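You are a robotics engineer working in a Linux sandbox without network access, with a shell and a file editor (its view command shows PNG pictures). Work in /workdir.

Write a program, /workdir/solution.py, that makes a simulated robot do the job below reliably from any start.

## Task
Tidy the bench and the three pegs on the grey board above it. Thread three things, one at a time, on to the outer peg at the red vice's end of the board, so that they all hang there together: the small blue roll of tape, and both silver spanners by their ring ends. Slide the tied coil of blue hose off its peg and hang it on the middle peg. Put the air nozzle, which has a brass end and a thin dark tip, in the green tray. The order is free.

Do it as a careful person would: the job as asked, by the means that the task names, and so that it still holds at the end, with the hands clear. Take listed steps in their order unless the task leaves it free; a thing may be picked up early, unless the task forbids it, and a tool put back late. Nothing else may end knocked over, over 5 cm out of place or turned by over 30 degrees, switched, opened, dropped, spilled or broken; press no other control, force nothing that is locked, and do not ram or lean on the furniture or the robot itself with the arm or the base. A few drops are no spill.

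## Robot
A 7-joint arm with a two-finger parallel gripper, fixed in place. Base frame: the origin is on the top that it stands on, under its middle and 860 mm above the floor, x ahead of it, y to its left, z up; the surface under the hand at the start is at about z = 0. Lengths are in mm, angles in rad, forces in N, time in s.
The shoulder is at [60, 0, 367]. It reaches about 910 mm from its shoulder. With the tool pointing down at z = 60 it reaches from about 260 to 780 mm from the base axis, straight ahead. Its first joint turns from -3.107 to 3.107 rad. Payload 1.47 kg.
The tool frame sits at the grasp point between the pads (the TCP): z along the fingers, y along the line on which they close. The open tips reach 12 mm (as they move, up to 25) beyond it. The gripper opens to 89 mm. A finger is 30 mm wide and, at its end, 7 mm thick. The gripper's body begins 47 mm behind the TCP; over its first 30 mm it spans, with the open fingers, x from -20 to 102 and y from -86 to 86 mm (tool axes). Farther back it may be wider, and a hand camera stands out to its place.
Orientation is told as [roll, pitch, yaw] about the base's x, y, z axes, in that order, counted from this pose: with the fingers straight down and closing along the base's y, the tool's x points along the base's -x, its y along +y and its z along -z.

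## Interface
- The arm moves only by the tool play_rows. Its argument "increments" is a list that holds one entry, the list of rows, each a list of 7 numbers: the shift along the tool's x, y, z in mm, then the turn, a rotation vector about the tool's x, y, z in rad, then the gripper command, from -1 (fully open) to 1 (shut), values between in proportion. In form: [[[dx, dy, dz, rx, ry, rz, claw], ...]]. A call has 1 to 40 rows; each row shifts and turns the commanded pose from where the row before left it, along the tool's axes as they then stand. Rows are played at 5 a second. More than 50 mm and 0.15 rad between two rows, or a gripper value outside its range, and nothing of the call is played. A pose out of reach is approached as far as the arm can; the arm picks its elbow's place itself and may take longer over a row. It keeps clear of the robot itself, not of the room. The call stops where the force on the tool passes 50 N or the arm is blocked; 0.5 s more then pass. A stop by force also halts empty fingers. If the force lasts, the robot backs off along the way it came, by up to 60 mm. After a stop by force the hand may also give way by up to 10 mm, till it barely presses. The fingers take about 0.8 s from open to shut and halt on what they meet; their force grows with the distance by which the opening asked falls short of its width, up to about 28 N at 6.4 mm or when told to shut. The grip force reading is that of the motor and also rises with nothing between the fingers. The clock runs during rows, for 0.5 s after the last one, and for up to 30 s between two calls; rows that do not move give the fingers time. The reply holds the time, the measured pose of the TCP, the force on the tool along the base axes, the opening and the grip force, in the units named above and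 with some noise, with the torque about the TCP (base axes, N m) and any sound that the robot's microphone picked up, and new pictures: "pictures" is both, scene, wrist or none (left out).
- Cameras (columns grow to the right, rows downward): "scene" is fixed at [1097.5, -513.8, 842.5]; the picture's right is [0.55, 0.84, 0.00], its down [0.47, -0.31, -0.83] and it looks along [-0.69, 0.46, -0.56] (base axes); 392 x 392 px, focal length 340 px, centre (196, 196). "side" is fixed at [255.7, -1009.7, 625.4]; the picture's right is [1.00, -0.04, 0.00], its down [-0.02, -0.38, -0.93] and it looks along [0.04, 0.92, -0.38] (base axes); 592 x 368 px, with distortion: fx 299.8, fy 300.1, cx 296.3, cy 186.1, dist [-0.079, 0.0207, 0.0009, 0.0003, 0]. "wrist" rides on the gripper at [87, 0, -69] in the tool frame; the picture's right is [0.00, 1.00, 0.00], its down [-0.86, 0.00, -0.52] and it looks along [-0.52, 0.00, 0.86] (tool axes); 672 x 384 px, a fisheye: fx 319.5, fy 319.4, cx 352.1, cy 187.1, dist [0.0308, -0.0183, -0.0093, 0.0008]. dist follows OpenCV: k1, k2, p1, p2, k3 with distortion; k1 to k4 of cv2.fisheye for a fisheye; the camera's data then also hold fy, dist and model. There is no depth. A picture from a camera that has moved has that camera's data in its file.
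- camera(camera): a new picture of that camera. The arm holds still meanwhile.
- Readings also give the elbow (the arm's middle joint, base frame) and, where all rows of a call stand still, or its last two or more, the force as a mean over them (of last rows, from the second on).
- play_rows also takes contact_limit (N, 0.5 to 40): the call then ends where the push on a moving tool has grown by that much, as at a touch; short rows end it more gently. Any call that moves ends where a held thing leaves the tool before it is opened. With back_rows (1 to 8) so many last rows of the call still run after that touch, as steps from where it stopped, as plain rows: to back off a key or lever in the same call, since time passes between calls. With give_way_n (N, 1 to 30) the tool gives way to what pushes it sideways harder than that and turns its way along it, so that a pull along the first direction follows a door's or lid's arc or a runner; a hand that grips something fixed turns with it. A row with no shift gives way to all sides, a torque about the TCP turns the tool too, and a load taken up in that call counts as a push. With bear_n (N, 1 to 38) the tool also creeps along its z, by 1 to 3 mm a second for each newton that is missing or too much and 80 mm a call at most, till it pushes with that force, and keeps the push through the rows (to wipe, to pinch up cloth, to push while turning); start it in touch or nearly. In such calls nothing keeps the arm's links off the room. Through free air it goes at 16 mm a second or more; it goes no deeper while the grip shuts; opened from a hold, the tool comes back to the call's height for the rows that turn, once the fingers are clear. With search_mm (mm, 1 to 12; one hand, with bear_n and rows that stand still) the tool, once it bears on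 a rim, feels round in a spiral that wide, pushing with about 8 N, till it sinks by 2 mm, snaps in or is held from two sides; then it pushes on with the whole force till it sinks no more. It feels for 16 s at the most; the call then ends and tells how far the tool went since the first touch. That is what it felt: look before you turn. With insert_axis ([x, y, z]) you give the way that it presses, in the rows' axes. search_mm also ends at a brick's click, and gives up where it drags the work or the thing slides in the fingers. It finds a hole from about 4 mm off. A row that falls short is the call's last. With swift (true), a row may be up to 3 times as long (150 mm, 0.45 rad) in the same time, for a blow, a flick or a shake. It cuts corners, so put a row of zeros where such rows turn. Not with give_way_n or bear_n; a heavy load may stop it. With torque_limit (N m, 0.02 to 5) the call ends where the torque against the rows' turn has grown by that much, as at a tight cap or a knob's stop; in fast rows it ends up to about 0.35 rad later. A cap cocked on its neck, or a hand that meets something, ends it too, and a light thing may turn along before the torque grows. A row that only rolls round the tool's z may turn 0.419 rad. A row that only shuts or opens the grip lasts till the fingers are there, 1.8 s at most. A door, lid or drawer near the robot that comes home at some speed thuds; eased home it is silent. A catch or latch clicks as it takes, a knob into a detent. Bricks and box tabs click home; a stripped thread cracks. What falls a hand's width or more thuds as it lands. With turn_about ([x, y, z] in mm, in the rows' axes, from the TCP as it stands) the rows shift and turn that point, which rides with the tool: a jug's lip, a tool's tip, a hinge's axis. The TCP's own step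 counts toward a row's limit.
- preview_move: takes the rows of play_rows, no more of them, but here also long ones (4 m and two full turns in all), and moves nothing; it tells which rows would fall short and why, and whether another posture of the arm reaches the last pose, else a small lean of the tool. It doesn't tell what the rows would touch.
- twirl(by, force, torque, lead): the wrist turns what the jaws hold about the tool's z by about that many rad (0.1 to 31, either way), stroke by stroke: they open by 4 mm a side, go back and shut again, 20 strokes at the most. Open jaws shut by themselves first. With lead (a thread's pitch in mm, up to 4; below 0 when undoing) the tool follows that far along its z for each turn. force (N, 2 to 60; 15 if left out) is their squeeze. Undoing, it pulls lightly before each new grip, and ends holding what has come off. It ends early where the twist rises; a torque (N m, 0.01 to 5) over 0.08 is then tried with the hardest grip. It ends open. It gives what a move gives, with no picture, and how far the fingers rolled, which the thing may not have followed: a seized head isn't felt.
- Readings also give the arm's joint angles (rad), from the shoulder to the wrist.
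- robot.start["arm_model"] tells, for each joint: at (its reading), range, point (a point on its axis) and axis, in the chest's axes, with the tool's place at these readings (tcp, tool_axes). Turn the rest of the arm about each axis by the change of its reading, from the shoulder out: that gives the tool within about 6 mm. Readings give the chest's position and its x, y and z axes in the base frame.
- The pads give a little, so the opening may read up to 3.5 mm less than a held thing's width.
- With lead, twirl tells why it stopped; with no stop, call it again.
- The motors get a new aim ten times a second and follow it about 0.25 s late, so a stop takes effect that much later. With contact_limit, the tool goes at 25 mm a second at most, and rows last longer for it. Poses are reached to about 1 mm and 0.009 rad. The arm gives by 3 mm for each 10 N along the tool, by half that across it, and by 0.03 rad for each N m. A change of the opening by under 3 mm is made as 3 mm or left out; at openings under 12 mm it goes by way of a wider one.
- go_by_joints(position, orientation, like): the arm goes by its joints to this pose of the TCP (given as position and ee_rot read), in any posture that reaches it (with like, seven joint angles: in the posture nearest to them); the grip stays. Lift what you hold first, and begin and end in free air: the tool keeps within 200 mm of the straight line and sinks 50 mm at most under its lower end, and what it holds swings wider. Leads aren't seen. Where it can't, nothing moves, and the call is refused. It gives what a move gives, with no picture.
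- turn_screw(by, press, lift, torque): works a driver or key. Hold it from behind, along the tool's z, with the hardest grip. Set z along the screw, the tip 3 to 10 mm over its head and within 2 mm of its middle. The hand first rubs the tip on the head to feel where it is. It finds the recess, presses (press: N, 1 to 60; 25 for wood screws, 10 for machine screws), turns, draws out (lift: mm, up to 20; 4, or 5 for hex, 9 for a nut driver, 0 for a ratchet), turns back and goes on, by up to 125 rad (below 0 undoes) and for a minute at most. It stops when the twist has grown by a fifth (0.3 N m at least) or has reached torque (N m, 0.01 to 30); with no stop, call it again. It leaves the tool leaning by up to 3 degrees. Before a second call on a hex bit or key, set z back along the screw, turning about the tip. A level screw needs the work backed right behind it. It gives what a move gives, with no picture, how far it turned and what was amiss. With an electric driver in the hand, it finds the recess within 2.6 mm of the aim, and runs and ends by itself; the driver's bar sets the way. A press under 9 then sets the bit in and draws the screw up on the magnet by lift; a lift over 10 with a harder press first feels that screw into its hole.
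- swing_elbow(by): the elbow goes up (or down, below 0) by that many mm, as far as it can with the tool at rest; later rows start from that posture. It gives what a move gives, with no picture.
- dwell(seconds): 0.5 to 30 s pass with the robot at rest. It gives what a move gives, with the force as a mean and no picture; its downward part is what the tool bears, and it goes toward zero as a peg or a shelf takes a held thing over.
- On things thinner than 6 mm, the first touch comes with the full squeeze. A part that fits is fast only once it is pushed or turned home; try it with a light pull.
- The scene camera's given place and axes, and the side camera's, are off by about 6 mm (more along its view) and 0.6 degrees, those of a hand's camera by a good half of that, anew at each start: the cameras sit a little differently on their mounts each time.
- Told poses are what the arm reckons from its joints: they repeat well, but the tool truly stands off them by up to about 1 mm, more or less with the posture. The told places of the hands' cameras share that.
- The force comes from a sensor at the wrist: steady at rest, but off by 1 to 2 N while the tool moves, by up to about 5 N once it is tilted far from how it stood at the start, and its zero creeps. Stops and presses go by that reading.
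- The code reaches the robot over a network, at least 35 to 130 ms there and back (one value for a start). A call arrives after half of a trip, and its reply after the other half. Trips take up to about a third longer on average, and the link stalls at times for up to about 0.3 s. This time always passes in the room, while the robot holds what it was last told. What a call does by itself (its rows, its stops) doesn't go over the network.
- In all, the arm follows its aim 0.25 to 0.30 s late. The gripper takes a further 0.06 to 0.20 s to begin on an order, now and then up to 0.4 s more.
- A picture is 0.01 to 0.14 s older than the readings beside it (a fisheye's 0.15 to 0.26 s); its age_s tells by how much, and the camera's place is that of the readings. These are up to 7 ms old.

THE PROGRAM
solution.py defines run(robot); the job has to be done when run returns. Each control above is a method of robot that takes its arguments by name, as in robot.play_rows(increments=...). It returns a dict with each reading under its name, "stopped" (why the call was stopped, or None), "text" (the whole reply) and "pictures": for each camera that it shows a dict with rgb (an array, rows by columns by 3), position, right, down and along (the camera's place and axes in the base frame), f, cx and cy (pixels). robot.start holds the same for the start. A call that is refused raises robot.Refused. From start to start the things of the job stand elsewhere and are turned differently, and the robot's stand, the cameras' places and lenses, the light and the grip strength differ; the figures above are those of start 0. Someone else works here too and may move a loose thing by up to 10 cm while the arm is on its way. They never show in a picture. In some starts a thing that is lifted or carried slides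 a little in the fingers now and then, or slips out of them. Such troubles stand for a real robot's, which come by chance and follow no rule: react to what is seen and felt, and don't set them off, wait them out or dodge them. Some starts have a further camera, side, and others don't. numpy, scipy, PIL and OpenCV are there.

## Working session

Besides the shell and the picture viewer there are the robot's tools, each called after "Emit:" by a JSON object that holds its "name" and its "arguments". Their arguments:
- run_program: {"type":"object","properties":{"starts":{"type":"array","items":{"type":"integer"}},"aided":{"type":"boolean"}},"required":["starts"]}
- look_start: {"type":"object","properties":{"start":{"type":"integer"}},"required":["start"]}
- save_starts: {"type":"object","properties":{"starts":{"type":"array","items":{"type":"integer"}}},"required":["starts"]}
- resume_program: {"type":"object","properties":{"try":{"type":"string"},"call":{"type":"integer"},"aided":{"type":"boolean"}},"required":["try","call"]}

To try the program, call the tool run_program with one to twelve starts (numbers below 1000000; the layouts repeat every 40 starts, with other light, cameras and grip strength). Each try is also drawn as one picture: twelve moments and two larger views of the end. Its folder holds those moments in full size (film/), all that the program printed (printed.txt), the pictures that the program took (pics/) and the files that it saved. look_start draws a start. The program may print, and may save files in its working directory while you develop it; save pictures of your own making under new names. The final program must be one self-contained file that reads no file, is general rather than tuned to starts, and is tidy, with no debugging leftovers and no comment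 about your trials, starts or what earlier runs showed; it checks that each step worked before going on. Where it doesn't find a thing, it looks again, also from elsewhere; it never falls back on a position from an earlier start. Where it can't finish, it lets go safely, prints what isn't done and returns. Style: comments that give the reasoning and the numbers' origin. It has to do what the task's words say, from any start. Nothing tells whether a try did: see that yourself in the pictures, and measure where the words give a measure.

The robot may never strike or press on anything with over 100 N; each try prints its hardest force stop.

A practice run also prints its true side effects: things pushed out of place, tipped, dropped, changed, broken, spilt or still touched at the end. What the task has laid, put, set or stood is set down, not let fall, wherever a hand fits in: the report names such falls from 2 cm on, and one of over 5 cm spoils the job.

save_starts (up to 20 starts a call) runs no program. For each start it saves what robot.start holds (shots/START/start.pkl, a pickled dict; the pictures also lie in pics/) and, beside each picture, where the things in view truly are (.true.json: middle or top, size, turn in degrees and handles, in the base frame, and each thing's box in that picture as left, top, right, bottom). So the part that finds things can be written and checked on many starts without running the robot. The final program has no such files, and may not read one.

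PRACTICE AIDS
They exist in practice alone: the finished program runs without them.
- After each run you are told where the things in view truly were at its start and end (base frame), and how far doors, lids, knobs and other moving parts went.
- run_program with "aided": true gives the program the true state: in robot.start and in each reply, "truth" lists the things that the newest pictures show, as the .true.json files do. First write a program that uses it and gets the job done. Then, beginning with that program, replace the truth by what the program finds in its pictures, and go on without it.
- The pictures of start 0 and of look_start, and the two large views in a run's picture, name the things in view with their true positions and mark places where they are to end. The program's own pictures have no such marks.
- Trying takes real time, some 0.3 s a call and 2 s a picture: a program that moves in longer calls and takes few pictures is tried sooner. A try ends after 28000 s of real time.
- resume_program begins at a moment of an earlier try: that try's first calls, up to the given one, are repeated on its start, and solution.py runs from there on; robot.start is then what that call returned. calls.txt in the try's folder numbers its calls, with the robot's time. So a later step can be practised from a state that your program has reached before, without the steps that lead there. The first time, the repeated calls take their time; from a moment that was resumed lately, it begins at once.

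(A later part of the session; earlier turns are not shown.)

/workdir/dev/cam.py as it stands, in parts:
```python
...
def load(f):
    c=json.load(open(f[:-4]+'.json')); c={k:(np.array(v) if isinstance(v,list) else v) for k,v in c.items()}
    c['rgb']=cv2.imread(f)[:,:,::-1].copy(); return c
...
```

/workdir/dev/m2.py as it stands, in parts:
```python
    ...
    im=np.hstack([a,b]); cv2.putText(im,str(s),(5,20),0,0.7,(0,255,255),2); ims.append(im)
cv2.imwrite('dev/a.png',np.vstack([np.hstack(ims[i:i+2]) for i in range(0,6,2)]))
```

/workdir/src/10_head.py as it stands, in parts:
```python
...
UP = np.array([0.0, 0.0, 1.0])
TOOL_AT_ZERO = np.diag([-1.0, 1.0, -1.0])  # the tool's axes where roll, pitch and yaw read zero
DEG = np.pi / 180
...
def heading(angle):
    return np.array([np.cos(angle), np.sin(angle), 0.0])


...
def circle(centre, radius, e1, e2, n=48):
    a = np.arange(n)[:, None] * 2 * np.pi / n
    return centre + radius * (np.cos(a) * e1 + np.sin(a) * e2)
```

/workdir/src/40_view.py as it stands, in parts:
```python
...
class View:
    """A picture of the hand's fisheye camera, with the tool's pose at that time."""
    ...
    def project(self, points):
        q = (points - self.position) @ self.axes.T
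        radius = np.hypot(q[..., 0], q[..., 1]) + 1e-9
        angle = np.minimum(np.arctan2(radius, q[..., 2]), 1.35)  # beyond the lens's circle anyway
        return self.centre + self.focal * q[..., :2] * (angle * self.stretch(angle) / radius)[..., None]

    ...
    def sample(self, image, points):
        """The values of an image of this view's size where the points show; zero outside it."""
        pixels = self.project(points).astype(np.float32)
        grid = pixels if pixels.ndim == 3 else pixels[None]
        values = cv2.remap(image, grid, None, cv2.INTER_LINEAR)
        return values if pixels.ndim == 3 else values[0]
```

Emit:
{"name": "run_program", "arguments": {"starts": [4,7,8,9,11,17,20,26,27,28,29,39], "aided": true}}

```text
start 4: the program ran to its end; ended at 49 s after 38 calls; force stops 0; side effects: none; picture: runs/006_start4/film.png
truly, at the start (base frame, mm): insulating tape middle [287.0, -250.0, 10.0], turned 135.0 degrees; right peg top [742.0, 78.0, 463.0], turned -45.0 degrees; spanner middle [232.0, -91.0, 4.0], turned -10.0 degrees; spanner middle [426.0, -153.0, 4.0], turned 88.0 degrees; tied hose coil middle [518.0, 306.0, 405.0], turned -45.0 degrees; middle peg top [629.0, 191.0, 463.0], turned -45.0 degrees; brass air nozzle middle [681.0, -203.0, 7.0], turned 24.0 degrees; green pass tray middle [255.0, -391.0, 15.0], turned 17.0 degrees
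truly, at the end (base frame, mm): insulating tape middle [287.0, -250.0, 10.0], turned 135.0 degrees; right peg top [742.0, 78.0, 463.0], turned -45.0 degrees; spanner middle [232.0, -91.0, 4.0], turned -10.0 degrees; spanner middle [426.0, -153.0, 4.0], turned 88.0 degrees; tied hose coil middle [518.0, 306.0, 405.0], turned -45.0 degrees; middle peg top [629.0, 191.0, 463.0], turned -45.0 degrees; brass air nozzle middle [681.0, -203.0, 7.0], turned 24.0 degrees; green pass tray middle [255.0, -391.0, 15.0], turned 17.0 degrees; gauge plunger middle [488.0, 7.0, 125.0], slid to -0.0 (shut 0.0, open 40.0); hand valve lever middle [283.0, 264.0, 94.0], turned to -20.0 degrees (shut -20.0, open 20.0); throttle knob middle [350.0, 194.0, 41.0], turned to 90.0 degrees (shut -90.0, open 90.0); steel setting disc middle [380.0, -26.0, 5.0], turned -45.0 degrees; test cylinder rod middle [392.0, 259.0, 40.0], slid to 0.0 (shut 0.0, open 60.0); flat screwdriver middle [240.0, 170.0, 15.0], turned -42.0 degrees
truly, parts that move: gauge plunger slides from 0 (shut) to 40 (open) mm: -0 at the start, -0 to -0 on the way, -0 at the end; hand valve lever turns from -20 (shut) to 20 (open) degrees: -20 at the start, -20 to -20 on the way, -20 at the end; vice jaw slides from 0 (shut) to 80 (open) mm: -0 at the start, -0 to -0 on the way, -0 at the end; throttle knob turns from -90 (shut) to 90 (open) degrees: 90 at the start, 90 to 90 on the way, 90 at the end; test cylinder rod slides from 0 (shut) to 60 (open) mm: 0 at the start, 0 to 0 on the way, 0 at the end

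start 7: the program ran to its end; ended at 38 s after 33 calls; force stops 0; side effects: none; picture: runs/006_start7/film.png
truly, at the start (base frame, mm): insulating tape middle [166.0, -265.0, 10.0], turned -134.0 degrees; right peg top [742.0, 78.0, 463.0], turned -45.0 degrees; spanner middle [139.0, -198.0, 4.0], turned -134.0 degrees; spanner middle [375.0, -308.0, 4.0], turned 14.0 degrees; tied hose coil middle [518.0, 306.0, 405.0], turned -45.0 degrees; middle peg top [629.0, 191.0, 463.0], turned -45.0 degrees; brass air nozzle middle [607.0, -78.0, 7.0], turned -172.0 degrees; green pass tray middle [419.0, -453.0, 15.0], turned 46.0 degrees; red air valve lever middle [256.0, 468.0, 195.0], turned to 0.0 degrees (shut 90.0, open 0.0)
truly, at the end (base frame, mm): insulating tape middle [166.0, -265.0, 10.0], turned -134.0 degrees; right peg top [742.0, 78.0, 463.0], turned -45.0 degrees; spanner middle [139.0, -198.0, 4.0], turned -134.0 degrees; spanner middle [375.0, -308.0, 4.0], turned 14.0 degrees; tied hose coil middle [518.0, 306.0, 405.0], turned -45.0 degrees; middle peg top [629.0, 191.0, 463.0], turned -45.0 degrees; brass air nozzle middle [607.0, -78.0, 7.0], turned -172.0 degrees; green pass tray middle [419.0, -453.0, 15.0], turned 46.0 degrees; gauge plunger middle [488.0, 7.0, 125.0], slid to -0.0 (shut 0.0, open 40.0); hand valve lever middle [283.0, 264.0, 94.0], turned to -20.0 degrees (shut -20.0, open 20.0); throttle knob middle [350.0, 194.0, 41.0], turned to 90.0 degrees (shut -90.0, open 90.0); steel setting disc middle [298.0, -55.0, 5.0], turned -45.0 degrees; test cylinder rod middle [392.0, 259.0, 40.0], slid to 0.0 (shut 0.0, open 60.0); flat screwdriver middle [240.0, 170.0, 15.0], turned -42.0 degrees
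truly, parts that move: red air valve lever turns from 90 (shut) to 0 (open) degrees: 0 at the start, 0 to 0 on the way, 0 at the end; gauge plunger slides from 0 (shut) to 40 (open) mm: -0 at the start, -0 to -0 on the way, -0 at the end; hand valve lever turns from -20 (shut) to 20 (open) degrees: -20 at the start, -20 to -20 on the way, -20 at the end; vice jaw slides from 0 (shut) to 80 (open) mm: -0 at the start, -0 to -0 on the way, -0 at the end; throttle knob turns from -90 (shut) to 90 (open) degrees: 90 at the start, 90 to 90 on the way, 90 at the end; test cylinder rod slides from 0 (shut) to 60 (open) mm: 0 at the start, 0 to 0 on the way, 0 at the end
search FAILED

start 8: the program ran to its end; ended at 38 s after 33 calls; force stops 0; side effects: none; picture: runs/006_start8/film.png
truly, at the start (base frame, mm): insulating tape middle [260.0, -12.0, 10.0], turned -129.0 degrees; right peg top [420.0, 580.0, 463.0], turned 0.0 degrees; spanner middle [230.0, 97.0, 4.0], turned 157.0 degrees; spanner middle [521.0, 194.0, 4.0], turned -122.0 degrees; tied hose coil middle [100.0, 582.0, 405.0], turned 0.0 degrees; middle peg top [260.0, 580.0, 463.0], turned 0.0 degrees; brass air nozzle middle [392.0, 479.0, 7.0], turned -71.0 degrees; green pass tray middle [436.0, 42.0, 15.0], turned 6.0 degrees
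truly, at the end (base frame, mm): insulating tape middle [260.0, -12.0, 10.0], turned -129.0 degrees; right peg top [420.0, 580.0, 463.0], turned 0.0 degrees; spanner middle [230.0, 97.0, 4.0], turned 157.0 degrees; spanner middle [521.0, 194.0, 4.0], turned -122.0 degrees; tied hose coil middle [100.0, 582.0, 405.0], turned 0.0 degrees; middle peg top [260.0, 580.0, 463.0], turned 0.0 degrees; brass air nozzle middle [392.0, 479.0, 7.0], turned -71.0 degrees; green pass tray middle [436.0, 42.0, 15.0], turned 6.0 degrees; gauge plunger middle [290.0, 350.0, 125.0], slid to -0.0 (shut 0.0, open 40.0); hand valve lever middle [-37.0, 387.0, 94.0], turned to -20.0 degrees (shut -20.0, open 20.0); throttle knob middle [60.0, 385.0, 41.0], turned to 90.0 degrees (shut -90.0, open 90.0); steel setting disc middle [174.0, 250.0, 5.0], turned 0.0 degrees; test cylinder rod middle [44.0, 460.0, 40.0], slid to 0.0 (shut 0.0, open 60.0); flat screwdriver middle [0.0, 290.0, 15.0], turned 3.0 degrees
truly, parts that move: gauge plunger slides from 0 (shut) to 40 (open) mm: -0 at the start, -0 to -0 on the way, -0 at the end; hand valve lever turns from -20 (shut) to 20 (open) degrees: -20 at the start, -20 to -20 on the way, -20 at the end; vice jaw slides from 0 (shut) to 80 (open) mm: -0 at the start, -0 to -0 on the way, -0 at the end; vice screw bar turns from 0 (shut) to 200 (open) degrees: -0 at the start, -0 to -0 on the way, -0 at the end; throttle knob turns from -90 (shut) to 90 (open) degrees: 90 at the start, 90 to 90 on the way, 90 at the end; test cylinder rod slides from 0 (shut) to 60 (open) mm: 0 at the start, 0 to 0 on the way, 0 at the end
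search FAILED

start 9: the program ran to its end; ended at 41 s after 37 calls; force stops 0; side effects: none; picture: runs/006_start9/film.png
truly, at the start (base frame, mm): insulating tape middle [314.0, 15.0, 10.0], turned -79.0 degrees; right peg top [470.0, 580.0, 463.0], turned 0.0 degrees; spanner middle [228.0, 128.0, 4.0], turned -95.0 degrees; spanner middle [519.0, 175.0, 4.0], turned 4.0 degrees; tied hose coil middle [150.0, 582.0, 405.0], turned 0.0 degrees; middle peg top [310.0, 580.0, 463.0], turned 0.0 degrees; brass air nozzle middle [445.0, 401.0, 7.0], turned -68.0 degrees; green pass tray middle [540.0, -66.0, 15.0], turned 34.0 degrees
truly, at the end (base frame, mm): insulating tape middle [314.0, 15.0, 10.0], turned -79.0 degrees; right peg top [470.0, 580.0, 463.0], turned 0.0 degrees; spanner middle [228.0, 128.0, 4.0], turned -95.0 degrees; spanner middle [519.0, 175.0, 4.0], turned 4.0 degrees; tied hose coil middle [150.0, 582.0, 405.0], turned 0.0 degrees; middle peg top [310.0, 580.0, 463.0], turned 0.0 degrees; brass air nozzle middle [445.0, 401.0, 7.0], turned -68.0 degrees; green pass tray middle [540.0, -66.0, 15.0], turned 34.0 degrees; gauge plunger middle [340.0, 350.0, 125.0], slid to -0.0 (shut 0.0, open 40.0); hand valve lever middle [13.0, 387.0, 94.0], turned to -20.0 degrees (shut -20.0, open 20.0); throttle knob middle [110.0, 385.0, 41.0], turned to 90.0 degrees (shut -90.0, open 90.0); steel setting disc middle [273.0, 250.0, 5.0], turned 0.0 degrees; flat screwdriver middle [50.0, 290.0, 15.0], turned 3.0 degrees; test cylinder rod middle [94.0, 460.0, 40.0], slid to 0.0 (shut 0.0, open 60.0)
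truly, parts that move: gauge plunger slides from 0 (shut) to 40 (open) mm: -0 at the start, -0 to -0 on the way, -0 at the end; hand valve lever turns from -20 (shut) to 20 (open) degrees: -20 at the start, -20 to -20 on the way, -20 at the end; vice jaw slides from 0 (shut) to 80 (open) mm: -0 at the start, -0 to -0 on the way, -0 at the end; throttle knob turns from -90 (shut) to 90 (open) degrees: 90 at the start, 90 to 90 on the way, 90 at the end; test cylinder rod slides from 0 (shut) to 60 (open) mm: 0 at the start, 0 to 0 on the way, 0 at the end

start 11: the program ran to its end; ended at 73 s after 47 calls; force stops 0; side effects: none; picture: runs/006_start11/film.png
truly, at the start (base frame, mm): insulating tape middle [37.0, -239.0, 10.0], turned 69.0 degrees; right peg top [580.0, -420.0, 463.0], turned -90.0 degrees; spanner middle [134.0, -171.0, 4.0], turned -76.0 degrees; spanner middle [68.0, -514.0, 4.0], turned -15.0 degrees; tied hose coil middle [582.0, -100.0, 405.0], turned -90.0 degrees; middle peg top [580.0, -260.0, 463.0], turned -90.0 degrees; brass air nozzle middle [283.0, -426.0, 7.0], turned -169.0 degrees; green pass tray middle [28.0, -635.0, 15.0], turned 19.0 degrees
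truly, at the end (base frame, mm): insulating tape middle [37.0, -239.0, 10.0], turned 69.0 degrees; right peg top [580.0, -420.0, 463.0], turned -90.0 degrees; spanner middle [134.0, -171.0, 4.0], turned -76.0 degrees; spanner middle [68.0, -514.0, 4.0], turned -15.0 degrees; tied hose coil middle [582.0, -100.0, 405.0], turned -90.0 degrees; middle peg top [580.0, -260.0, 463.0], turned -90.0 degrees; brass air nozzle middle [283.0, -426.0, 7.0], turned -169.0 degrees; green pass tray middle [28.0, -635.0, 15.0], turned 19.0 degrees; gauge plunger middle [350.0, -290.0, 125.0], slid to -0.0 (shut 0.0, open 40.0); hand valve lever middle [387.0, 37.0, 94.0], turned to -20.0 degrees (shut -20.0, open 20.0); throttle knob middle [385.0, -60.0, 41.0], turned to 90.0 degrees (shut -90.0, open 90.0); steel setting disc middle [199.0, -200.0, 5.0], turned -90.0 degrees; test cylinder rod middle [460.0, -44.0, 40.0], slid to 0.0 (shut 0.0, open 60.0); flat screwdriver middle [290.0, 0.0, 15.0], turned -87.0 degrees
truly, parts that move: red air valve lever turns from 90 (shut) to 0 (open) degrees: 0 at the start, 0 to 0 on the way, 0 at the end; gauge plunger slides from 0 (shut) to 40 (open) mm: -0 at the start, -0 to -0 on the way, -0 at the end; hand valve lever turns from -20 (shut) to 20 (open) degrees: -20 at the start, -20 to -20 on the way, -20 at the end; vice jaw slides from 0 (shut) to 80 (open) mm: -0 at the start, -0 to -0 on the way, -0 at the end; vice screw bar turns from 0 (shut) to 200 (open) degrees: -0 at the start, -0 to -0 on the way, -0 at the end; throttle knob turns from -90 (shut) to 90 (open) degrees: 90 at the start, 90 to 90 on the way, 90 at the end; test cylinder rod slides from 0 (shut) to 60 (open) mm: 0 at the start, 0 to 0 on the way, 0 at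 the end

start 17: the program crashed; ended at 44 s after 24 calls; force stops 0; side effects: none; picture: runs/006_start17/film.png
truly, at the start (base frame, mm): insulating tape middle [6.0, -445.0, 10.0], turned 126.0 degrees; right peg top [580.0, -570.0, 463.0], turned -90.0 degrees; spanner middle [50.0, -305.0, 4.0], turned 121.0 degrees; spanner middle [184.0, -494.0, 4.0], turned 92.0 degrees; tied hose coil middle [582.0, -250.0, 405.0], turned -90.0 degrees; middle peg top [580.0, -410.0, 463.0], turned -90.0 degrees; brass air nozzle middle [302.0, -793.0, 7.0], turned 69.0 degrees; green pass tray middle [8.0, -666.0, 15.0], turned 120.0 degrees
truly, at the end (base frame, mm): insulating tape middle [6.0, -445.0, 10.0], turned 126.0 degrees; right peg top [580.0, -570.0, 463.0], turned -90.0 degrees; spanner middle [50.0, -305.0, 4.0], turned 121.0 degrees; spanner middle [184.0, -494.0, 4.0], turned 92.0 degrees; tied hose coil middle [582.0, -250.0, 405.0], turned -90.0 degrees; middle peg top [580.0, -410.0, 463.0], turned -90.0 degrees; brass air nozzle middle [302.0, -793.0, 7.0], turned 69.0 degrees; green pass tray middle [8.0, -666.0, 15.0], turned 120.0 degrees; gauge plunger middle [350.0, -440.0, 125.0], slid to -0.0 (shut 0.0, open 40.0)
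truly, parts that move: red air valve lever turns from 90 (shut) to 0 (open) degrees: 0 at the start, 0 to 0 on the way, 0 at the end; gauge plunger slides from 0 (shut) to 40 (open) mm: -0 at the start, -0 to -0 on the way, -0 at the end; hand valve lever turns from -20 (shut) to 20 (open) degrees: -20 at the start, -20 to -20 on the way, -20 at the end
Traceback (most recent call last):
  File "solution.py", line 430, in run
    arm.go([pose]); shot('peg')
    ~~~~~~^^^^^^^^
  File "solution.py", line 253, in go
    raise Failed("the arm fell short of its aim")
<run_path>.Failed: the arm fell short of its aim

start 20: the program crashed; ended at 37 s after 21 calls; force stops 0; side effects: none; picture: runs/006_start20/film.png
truly, at the start (base frame, mm): insulating tape middle [300.0, -8.0, 10.0], turned -111.0 degrees; right peg top [470.0, 580.0, 463.0], turned 0.0 degrees; spanner middle [185.0, 76.0, 4.0], turned -85.0 degrees; spanner middle [395.0, 181.0, 4.0], turned -99.0 degrees; tied hose coil middle [150.0, 582.0, 405.0], turned 0.0 degrees; middle peg top [310.0, 580.0, 463.0], turned 0.0 degrees; brass air nozzle middle [525.0, 230.0, 7.0], turned 46.0 degrees; green pass tray middle [581.0, -9.0, 15.0], turned 3.0 degrees
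truly, at the end (base frame, mm): insulating tape middle [300.0, -8.0, 10.0], turned -111.0 degrees; right peg top [470.0, 580.0, 463.0], turned 0.0 degrees; spanner middle [185.0, 76.0, 4.0], turned -85.0 degrees; spanner middle [395.0, 181.0, 4.0], turned -99.0 degrees; tied hose coil middle [150.0, 582.0, 405.0], turned 0.0 degrees; middle peg top [310.0, 580.0, 463.0], turned 0.0 degrees; brass air nozzle middle [525.0, 230.0, 7.0], turned 46.0 degrees; green pass tray middle [581.0, -9.0, 15.0], turned 3.0 degrees; gauge plunger middle [340.0, 350.0, 125.0], slid to -0.0 (shut 0.0, open 40.0)
truly, parts that move: gauge plunger slides from 0 (shut) to 40 (open) mm: -0 at the start, -0 to -0 on the way, -0 at the end; hand valve lever turns from -20 (shut) to 20 (open) degrees: -20 at the start, -20 to -20 on the way, -20 at the end
search FAILED
Traceback (most recent call last):
  File "solution.py", line 430, in run
    arm.go([pose]); shot('peg')
    ~~~~~~^^^^^^^^
  File "solution.py", line 253, in go
    raise Failed("the arm fell short of its aim")
<run_path>.Failed: the arm fell short of its aim

start 26: the program ran to its end; ended at 43 s after 36 calls; force stops 0; side effects: none; picture: runs/006_start26/film.png
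truly, at the start (base frame, mm): insulating tape middle [211.0, -93.0, 10.0], turned -162.0 degrees; right peg top [742.0, 78.0, 463.0], turned -45.0 degrees; spanner middle [250.0, -23.0, 4.0], turned -45.0 degrees; spanner middle [429.0, -143.0, 4.0], turned 121.0 degrees; tied hose coil middle [518.0, 306.0, 405.0], turned -45.0 degrees; middle peg top [629.0, 191.0, 463.0], turned -45.0 degrees; brass air nozzle middle [355.0, -180.0, 7.0], turned -62.0 degrees; green pass tray middle [133.0, -206.0, 15.0], turned -7.0 degrees; gauge plunger middle [488.0, 7.0, 125.0], slid to -0.0 (shut 0.0, open 40.0)
truly, at the end (base frame, mm): insulating tape middle [211.0, -93.0, 10.0], turned -162.0 degrees; right peg top [742.0, 78.0, 463.0], turned -45.0 degrees; spanner middle [250.0, -23.0, 4.0], turned -45.0 degrees; spanner middle [429.0, -143.0, 4.0], turned 121.0 degrees; tied hose coil middle [518.0, 306.0, 405.0], turned -45.0 degrees; middle peg top [629.0, 191.0, 463.0], turned -45.0 degrees; brass air nozzle middle [355.0, -180.0, 7.0], turned -62.0 degrees; green pass tray middle [133.0, -206.0, 15.0], turned -7.0 degrees; gauge plunger middle [488.0, 7.0, 125.0], slid to -0.0 (shut 0.0, open 40.0); hand valve lever middle [283.0, 264.0, 94.0], turned to -20.0 degrees (shut -20.0, open 20.0); throttle knob middle [350.0, 195.0, 41.0], turned to 90.0 degrees (shut -90.0, open 90.0); steel setting disc middle [313.0, 40.0, 5.0], turned -45.0 degrees; test cylinder rod middle [392.0, 259.0, 40.0], slid to 0.0 (shut 0.0, open 60.0); flat screwdriver middle [240.0, 170.0, 15.0], turned -42.0 degrees
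truly, parts that move: gauge plunger slides from 0 (shut) to 40 (open) mm: -0 at the start, -0 to -0 on the way, -0 at the end; red air valve lever turns from 90 (shut) to 0 (open) degrees: 0 at the start, 0 to 0 on the way, 0 at the end; hand valve lever turns from -20 (shut) to 20 (open) degrees: -20 at the start, -20 to -20 on the way, -20 at the end; vice jaw slides from 0 (shut) to 80 (open) mm: -0 at the start, -0 to -0 on the way, -0 at the end; throttle knob turns from -90 (shut) to 90 (open) degrees: 90 at the start, 90 to 90 on the way, 90 at the end; test cylinder rod slides from 0 (shut) to 60 (open) mm: 0 at the start, 0 to 0 on the way, 0 at the end

start 27: the program ran to its end; ended at 48 s after 39 calls; force stops 0; side effects: none; picture: runs/006_start27/film.png
truly, at the start (base frame, mm): insulating tape middle [281.0, 178.0, 10.0], turned 144.0 degrees; right peg top [502.0, -318.0, 463.0], turned -135.0 degrees; spanner middle [431.0, 205.0, 4.0], turned 89.0 degrees; spanner middle [310.0, -10.0, 4.0], turned 92.0 degrees; tied hose coil middle [730.0, -94.0, 405.0], turned -135.0 degrees; middle peg top [615.0, -205.0, 463.0], turned -135.0 degrees; brass air nozzle middle [431.0, -185.0, 7.0], turned 5.0 degrees; green pass tray middle [189.0, 88.0, 15.0], turned -46.0 degrees
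truly, at the end (base frame, mm): insulating tape middle [281.0, 178.0, 10.0], turned 144.0 degrees; right peg top [502.0, -318.0, 463.0], turned -135.0 degrees; spanner middle [431.0, 205.0, 4.0], turned 89.0 degrees; spanner middle [310.0, -10.0, 4.0], turned 92.0 degrees; tied hose coil middle [730.0, -94.0, 405.0], turned -135.0 degrees; middle peg top [615.0, -205.0, 463.0], turned -135.0 degrees; brass air nozzle middle [431.0, -185.0, 7.0], turned 5.0 degrees; green pass tray middle [189.0, 88.0, 15.0], turned -46.0 degrees; gauge plunger middle [431.0, -64.0, 125.0], slid to -0.0 (shut 0.0, open 40.0); hand valve lever middle [688.0, 141.0, 94.0], turned to -20.0 degrees (shut -20.0, open 20.0); throttle knob middle [619.0, 74.0, 41.0], turned to 90.0 degrees (shut -90.0, open 90.0); steel setting disc middle [445.0, 50.0, 5.0], turned -135.0 degrees; flat screwdriver middle [594.0, 184.0, 15.0], turned -132.0 degrees; test cylinder rod middle [683.0, 33.0, 40.0], slid to 0.0 (shut 0.0, open 60.0); hex key middle [537.0, 311.0, 3.0], turned -127.0 degrees
truly, parts that move: gauge plunger slides from 0 (shut) to 40 (open) mm: -0 at the start, -0 to -0 on the way, -0 at the end; hand valve lever turns from -20 (shut) to 20 (open) degrees: -20 at the start, -20 to -20 on the way, -20 at the end; vice jaw slides from 0 (shut) to 80 (open) mm: -0 at the start, -0 to -0 on the way, -0 at the end; vice screw bar turns from 0 (shut) to 200 (open) degrees: -0 at the start, -0 to -0 on the way, -0 at the end; throttle knob turns from -90 (shut) to 90 (open) degrees: 90 at the start, 90 to 90 on the way, 90 at the end; test cylinder rod slides from 0 (shut) to 60 (open) mm: 0 at the start, 0 to 0 on the way, 0 at the end

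start 28: the program ran to its end; ended at 38 s after 33 calls; force stops 0; side effects: none; picture: runs/006_start28/film.png
truly, at the start (base frame, mm): insulating tape middle [297.0, 19.0, 10.0], turned 126.0 degrees; right peg top [420.0, 580.0, 463.0], turned 0.0 degrees; spanner middle [173.0, 162.0, 4.0], turned 82.0 degrees; spanner middle [471.0, 96.0, 4.0], turned 6.0 degrees; tied hose coil middle [100.0, 582.0, 405.0], turned 0.0 degrees; middle peg top [260.0, 580.0, 463.0], turned 0.0 degrees; brass air nozzle middle [354.0, 468.0, 7.0], turned -3.0 degrees; green pass tray middle [536.0, -64.0, 15.0], turned -128.0 degrees
truly, at the end (base frame, mm): insulating tape middle [297.0, 19.0, 10.0], turned 126.0 degrees; right peg top [420.0, 580.0, 463.0], turned 0.0 degrees; spanner middle [173.0, 162.0, 4.0], turned 82.0 degrees; spanner middle [471.0, 96.0, 4.0], turned 6.0 degrees; tied hose coil middle [100.0, 582.0, 405.0], turned 0.0 degrees; middle peg top [260.0, 580.0, 463.0], turned 0.0 degrees; brass air nozzle middle [354.0, 468.0, 7.0], turned -3.0 degrees; green pass tray middle [536.0, -64.0, 15.0], turned -128.0 degrees; gauge plunger middle [290.0, 350.0, 125.0], slid to -0.0 (shut 0.0, open 40.0); hand valve lever middle [-37.0, 387.0, 94.0], turned to -20.0 degrees (shut -20.0, open 20.0); throttle knob middle [60.0, 385.0, 41.0], turned to 90.0 degrees (shut -90.0, open 90.0); steel setting disc middle [200.0, 284.0, 5.0], turned 0.0 degrees; test cylinder rod middle [44.0, 460.0, 40.0], slid to 0.0 (shut 0.0, open 60.0); flat screwdriver middle [0.0, 290.0, 15.0], turned 3.0 degrees
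truly, parts that move: gauge plunger slides from 0 (shut) to 40 (open) mm: -0 at the start, -0 to -0 on the way, -0 at the end; hand valve lever turns from -20 (shut) to 20 (open) degrees: -20 at the start, -20 to -20 on the way, -20 at the end; vice jaw slides from 0 (shut) to 80 (open) mm: -0 at the start, -0 to -0 on the way, -0 at the end; vice screw bar turns from 0 (shut) to 200 (open) degrees: -0 at the start, -0 to -0 on the way, -0 at the end; throttle knob turns from -90 (shut) to 90 (open) degrees: 90 at the start, 90 to 90 on the way, 90 at the end; test cylinder rod slides from 0 (shut) to 60 (open) mm: 0 at the start, 0 to 0 on the way, 0 at the end
search FAILED

start 29: the program ran to its end; ended at 37 s after 32 calls; force stops 0; side effects: none; picture: runs/006_start29/film.png
truly, at the start (base frame, mm): insulating tape middle [338.0, -63.0, 10.0], turned -148.0 degrees; right peg top [570.0, 580.0, 463.0], turned 0.0 degrees; spanner middle [325.0, 76.0, 4.0], turned -121.0 degrees; spanner middle [512.0, 164.0, 4.0], turned 155.0 degrees; tied hose coil middle [250.0, 582.0, 405.0], turned 0.0 degrees; middle peg top [410.0, 580.0, 463.0], turned 0.0 degrees; brass air nozzle middle [811.0, 301.0, 7.0], turned -33.0 degrees; green pass tray middle [602.0, -56.0, 15.0], turned 27.0 degrees
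truly, at the end (base frame, mm): insulating tape middle [338.0, -63.0, 10.0], turned -148.0 degrees; right peg top [570.0, 580.0, 463.0], turned 0.0 degrees; spanner middle [325.0, 76.0, 4.0], turned -121.0 degrees; spanner middle [512.0, 164.0, 4.0], turned 155.0 degrees; tied hose coil middle [250.0, 582.0, 405.0], turned 0.0 degrees; middle peg top [410.0, 580.0, 463.0], turned 0.0 degrees; brass air nozzle middle [811.0, 301.0, 7.0], turned -33.0 degrees; green pass tray middle [602.0, -56.0, 15.0], turned 27.0 degrees; gauge plunger middle [440.0, 350.0, 125.0], slid to -0.0 (shut 0.0, open 40.0); hand valve lever middle [113.0, 387.0, 94.0], turned to -20.0 degrees (shut -20.0, open 20.0); throttle knob middle [210.0, 385.0, 41.0], turned to 90.0 degrees (shut -90.0, open 90.0); steel setting disc middle [300.0, 250.0, 5.0], turned 0.0 degrees; flat screwdriver middle [150.0, 290.0, 15.0], turned 3.0 degrees; test cylinder rod middle [194.0, 460.0, 40.0], slid to 0.0 (shut 0.0, open 60.0); hex key middle [100.0, 160.0, 3.0], turned 8.0 degrees
truly, parts that move: gauge plunger slides from 0 (shut) to 40 (open) mm: -0 at the start, -0 to -0 on the way, -0 at the end; hand valve lever turns from -20 (shut) to 20 (open) degrees: -20 at the start, -20 to -20 on the way, -20 at the end; vice jaw slides from 0 (shut) to 80 (open) mm: -0 at the start, -0 to -0 on the way, -0 at the end; throttle knob turns from -90 (shut) to 90 (open) degrees: 90 at the start, 90 to 90 on the way, 90 at the end; test cylinder rod slides from 0 (shut) to 60 (open) mm: 0 at the start, 0 to 0 on the way, 0 at the end
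search FAILED

start 39: the program ran to its end; ended at 48 s after 38 calls; force stops 0; side effects: none; picture: runs/006_start39/film.png
truly, at the start (base frame, mm): insulating tape middle [464.0, 105.0, 10.0], turned 108.0 degrees; right peg top [470.0, 580.0, 463.0], turned 0.0 degrees; spanner middle [194.0, 148.0, 4.0], turned -72.0 degrees; spanner middle [525.0, 190.0, 4.0], turned 0.0 degrees; tied hose coil middle [150.0, 582.0, 405.0], turned 0.0 degrees; middle peg top [310.0, 580.0, 463.0], turned 0.0 degrees; brass air nozzle middle [367.0, 488.0, 7.0], turned 142.0 degrees; green pass tray middle [601.0, -11.0, 15.0], turned 131.0 degrees; red air valve lever middle [-150.0, 512.0, 195.0], turned to 0.0 degrees (shut 90.0, open 0.0)
truly, at the end (base frame, mm): insulating tape middle [464.0, 105.0, 10.0], turned 108.0 degrees; right peg top [470.0, 580.0, 463.0], turned 0.0 degrees; spanner middle [194.0, 148.0, 4.0], turned -72.0 degrees; spanner middle [525.0, 190.0, 4.0], turned 0.0 degrees; tied hose coil middle [150.0, 582.0, 405.0], turned 0.0 degrees; middle peg top [310.0, 580.0, 463.0], turned 0.0 degrees; brass air nozzle middle [367.0, 488.0, 7.0], turned 142.0 degrees; green pass tray middle [601.0, -11.0, 15.0], turned 131.0 degrees; gauge plunger middle [340.0, 350.0, 125.0], slid to -0.0 (shut 0.0, open 40.0); hand valve lever middle [13.0, 387.0, 94.0], turned to -20.0 degrees (shut -20.0, open 20.0); throttle knob middle [110.0, 385.0, 41.0], turned to 90.0 degrees (shut -90.0, open 90.0); steel setting disc middle [295.0, 250.0, 5.0], turned 0.0 degrees; flat screwdriver middle [50.0, 290.0, 15.0], turned 3.0 degrees; test cylinder rod middle [94.0, 460.0, 40.0], slid to 0.0 (shut 0.0, open 60.0)
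truly, parts that move: red air valve lever turns from 90 (shut) to 0 (open) degrees: 0 at the start, 0 to 0 on the way, 0 at the end; gauge plunger slides from 0 (shut) to 40 (open) mm: -0 at the start, -0 to -0 on the way, -0 at the end; hand valve lever turns from -20 (shut) to 20 (open) degrees: -20 at the start, -20 to -20 on the way, -20 at the end; vice jaw slides from 0 (shut) to 80 (open) mm: -0 at the start, -0 to -0 on the way, -0 at the end; throttle knob turns from -90 (shut) to 90 (open) degrees: 90 at the start, 90 to 90 on the way, 90 at the end; test cylinder rod slides from 0 (shut) to 60 (open) mm: 0 at the start, 0 to 0 on the way, 0 at the end
```

```bash
cd /workdir; cat > dev/common.py <<'E'
import glob,pickle,json,sys,os,time
for f in sorted(glob.glob('/workdir/src/*.py')): exec(compile(open(f).read(),f,'exec'))
np.set_printoptions(suppress=True,precision=2,linewidth=170)
def pose_of(r): return np.array(r['position'],float),Rotation.from_euler('xyz',r['ee_rot']).as_matrix()@TOOL_AT_ZERO
def start(s): return pickle.load(open(f'/workdir/shots/{s}/start.pkl','rb'))
def truth(s):
    T={}
    for f in glob.glob(f'/workdir/shots/{s%40}/pics/*.true.json'):
        for t in json.load(open(f))['things']: T[(t['name'],tuple(t.get('centre',t.get('top'))))]=t
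    out={}
    for k,t in sorted(T.items()): out.setdefault(k[0],[]).append(t)
    return out
def dataset():
    for f in sorted(glob.glob('/workdir/runs/00[56]*/data.pkl')):
        s=int(f.split('start')[1].split('/')[0]); tr,d=pickle.load(open(f,'rb'))
        yield s,[(tag,View(p,pose,op,np.zeros(6))) for tag,p,pose,op,q in d]
def save(name,ims,cols,sc=1):
    ims=[np.clip(i,0,255).astype(np.uint8) for i in ims]; ims=[i if i.ndim==3 else np.dstack([i]*3) for i in ims]
    if sc!=1: ims=[cv2.resize(i,None,fx=sc,fy=sc,interpolation=cv2.INTER_AREA if sc<1 else cv2.INTER_CUBIC) for i in ims]
    h=max(i.shape[0] for i in ims); w=max(i.shape[1] for i in ims)
    ims=[cv2.copyMakeBorder(i,0,h-i.shape[0]+2,0,w-i.shape[1]+2,0) for i in ims]
    while len(ims)%cols: ims.append(np.zeros_like(ims[0]))
    cv2.imwrite(name,np.vstack([np.hstack(ims[i:i+cols]) for i in range(0,len(ims),cols)])[:,:,::-1])
E
cat > dev/t.py <<'E'
exec(open('dev/common.py').read())
def ch(c):
    c=np.array(c)+6; return np.array([np.log(c[...,1])-.5*np.log(c[...,0]*c[...,2]),np.log(c[...,2]/c[...,0])]).T
print('(green,blue) chroma x100: finger | bench | rel. to finger: bench, board | rel. to bench: tray, tape, coil, brass, spanner | bench G, noise')
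for s in range(40):
    st=start(s); T=truth(s); v=View(st['pictures']['wrist'],pose_of(st),88.8,np.zeros(6)); X,Y=np.eye(3)[:2]
    def med(P,pick=None):
        c=v.sample(v.rgb,P); c=c[c.sum(1)>0]
        if len(c)<5: return np.full(2,np.nan)
        h=ch(c)
        if pick is not None: h=h[np.argsort(h@pick)[-len(h)//3:]]
        return np.median(h,0)
    p,R=v.pose; fin=np.array([[x,y,z] for x in np.linspace(-10,10,9) for y in (-44.4,44.4) for z in np.linspace(-25,5,15)])@R.T+p
    F=med(fin); c=np.array(T['spanner'][1]['centre']); bp=np.vstack([circle(np.array(t['centre'])*[1,1,0],100,X,Y) for t in T['spanner']+T['green pass tray']]); B=med(bp)
    yaw=T['right peg'][0]['yaw']*DEG; u=heading(yaw); n=np.cross(UP,u); co=np.array(T['tied hose coil'][0]['centre'])
    bo=med(circle(co+48*n,90,u,UP)); 
    tr=med(circle(np.array(T['green pass tray'][0]['centre']),25,X,Y)); tp=med(circle(np.array(T['insulating tape'][0]['centre'])+9*UP,24,X,Y))
    cl=med(circle(co,61,u,UP,96),[0,1]); t=T['brass air nozzle'][0]; e=heading(t['yaw']*DEG)
    br=med(np.array([t['centre']+e*a+np.cross(UP,e)*b for a in np.linspace(-45,-15,10) for b in np.linspace(-6,6,5)]),[0,-1])
    t=T['spanner'][1]; e=heading(t['yaw']*DEG); sp=med(np.array([t['centre']+e*a+np.cross(UP,e)*b for a in np.linspace(-60,60,20) for b in np.linspace(-8,8,7)]),[-1,0])
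    g=v.rgb[:,:,1]; nz=np.median(np.abs(g-cv2.blur(g,(3,3))))
    f=lambda a:'%4.0f %4.0f'%tuple(a*100)
    print('%2d'%s,f(F),'|',f(B),'|',f(B-F),f(bo-F),'|',' ,'.join(f(x-B) for x in (tr,tp,cl,br,sp)),'| %3.0f %.1f'%(np.median(v.sample(v.rgb,bp)[:,1]),nz))
E
python3 dev/t.py 2>&1 | awk 'NR<=27'
```

```text
(green,blue) chroma x100: finger | bench | rel. to finger: bench, board | rel. to bench: tray, tape, coil, brass, spanner | bench G, noise
 0    1   -2 |   16    6 |   16    8    2   13 |   29    6 , -23   46 ,  -3  114 ,   0  -63 , -15  -10 |  99 0.7
 1    1    2 |   17   10 |   17    8    1   13 |   32    9 , -24   66 ,   3  130 ,   5  -94 , -16   -9 |  96 0.9
 2    0   -7 |   17   -0 |   16    7    1   11 |   30    7 , -23   67 ,  -3  119 ,   4  -84 , -15   -9 |  97 1.0
 3    1   -2 |   17    9 |   16   11    1   15 |   24    5 , -22   59 ,  -6  104 ,   7  -92 , -15  -11 |  87 0.6
 4   -0    6 |   15   12 |   15    6    1   10 |   33    8 , -21   58 ,  -6  105 ,   5  -86 , -15  -11 | 100 0.8
 5    3   -0 |   19   10 |   16   10  nan  nan |   28    7 , -24   57 , nan  nan ,   3  -82 , -16  -11 |  97 0.9
 6    1   -0 |   18    8 |   17    8    2   12 |   26    6 , -23   65 ,  -1  122 ,   5  -91 , -16  -11 | 101 0.8
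 7    4   -3 |   21    6 |   17    9    1   11 |   33    8 , -23   64 ,  -5  110 ,   2  -89 , -16  -10 | 105 0.8
 8    0   -0 |   16   12 |   15   12    1   15 |   27    5 , -22   51 ,  -2  113 ,   6  -95 , -15  -12 | 113 0.8
 9    1    4 |   18   11 |   16    7  nan  nan |   29    7 , -24   58 , nan  nan ,  11  -97 , -15   -9 |  97 0.6
10    0    1 |   16    9 |   16    8    1   12 |   31    7 , -20   74 ,   4  130 ,   3  -93 , -15  -13 | 111 0.6
11    0   -2 |  nan  nan |  nan  nan    1    9 |  nan  nan , nan  nan , nan  nan , nan  nan , nan  nan |   0 1.2
12   -2  -32 |   15  -19 |   16   12    1   16 |   27    4 , -25   56 , -10   93 ,   1  -82 , -16   -9 | 107 0.8
13    1    2 |   16   13 |   15   11    1   16 |   23    5 , -26   48 ,  -7   97 ,   4  -90 , -15  -10 | 103 1.3
14   -0  -11 |   16    0 |   16   11  nan  nan |   29    7 , -24   64 , nan  nan ,  17 -101 , -16   -7 | 104 1.3
15    3    3 |   18   12 |   15    9    1   16 |   30    9 , -25   57 ,  -1  120 ,  10  -99 , -16   -9 | 120 0.6
16   -0   -2 |   16    9 |   16   10  nan  nan |   25    5 , -25   64 , nan  nan ,  11  -95 , -15  -11 |  98 0.8
17    2   -2 |   17    5 |   15    7    1   13 |   31    7 , -22   61 ,  -9   99 ,   6  -94 , -14   -9 |  98 1.1
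18   -2    4 |   15   15 |   16   11  nan  nan |   25    5 , -22   48 , nan  nan ,   4  -90 , -15  -13 | 105 1.3
19    2    3 |   18   11 |   16    8    1   12 |   31    8 , -23   73 ,   5  138 ,   4  -92 , -15  -12 |  88 0.6
20    2   -3 |   17    6 |   15    9    0   16 |   30    9 , -19   43 ,  -4  114 ,   4  -83 , -14   -8 | 103 0.6
21    0    0 |   17    7 |   17    7    6   83 |   28    7 , -15   25 , -10   93 ,   4  -77 , -15  -10 |  91 0.7
22   -1   -2 |   16    4 |   17    6    2   12 |   30    9 , -16   21 ,  -5  107 ,  -3  -49 , -14   -9 | 125 1.1
23    1   -1 |   17    4 |   17    5    2    9 |  -17   -4 , -22   64 ,  -4  113 ,   4  -82 , -14  -12 | 112 0.7
24    1    0 |   17   11 |   16   10    1   14 |   30    7 , -25   59 ,  -8   98 ,   3  -86 , -15   -9 | 108 0.9
25    0    2 |   16    7 |   16    5    2   11 |   31    8 , -23   52 ,  -0  120 ,   2  -74 , -14   -9 | 102 0.9
```

```bash
cd /workdir; cat > dev/t.py <<'E'
exec(open('dev/common.py').read())
ims=[]
for s,V in dataset():
    T=truth(s); top=np.array(T['right peg'][0]['top'])
    P=[v for t,v in V if t=='peg']
    if len(P)<4 or s in (9,28,29): continue
    a=[];b=[]
    for v in P:
        g=v.picture['rgb'][:,:,1]; bg=cv2.medianBlur(g,61).astype(np.float32); g=cv2.GaussianBlur(g.astype(np.float32),(0,0),.7)
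        F=np.clip(np.abs(np.log((g+6)/(bg+6)))/0.2,0,1)
        c=v.project(top+[0,0,-3]).astype(int); cut=lambda im:cv2.getRectSubPix(im,(200,170),(float(c[0]),float(c[1])-10))
        a.append(cut(v.rgb)*1.3); b.append(cut(F)*255)
    ims+=a+b
save('dev/a.png',ims,8,1.1)
E
python3 dev/t.py
```

```text
(no output)
```

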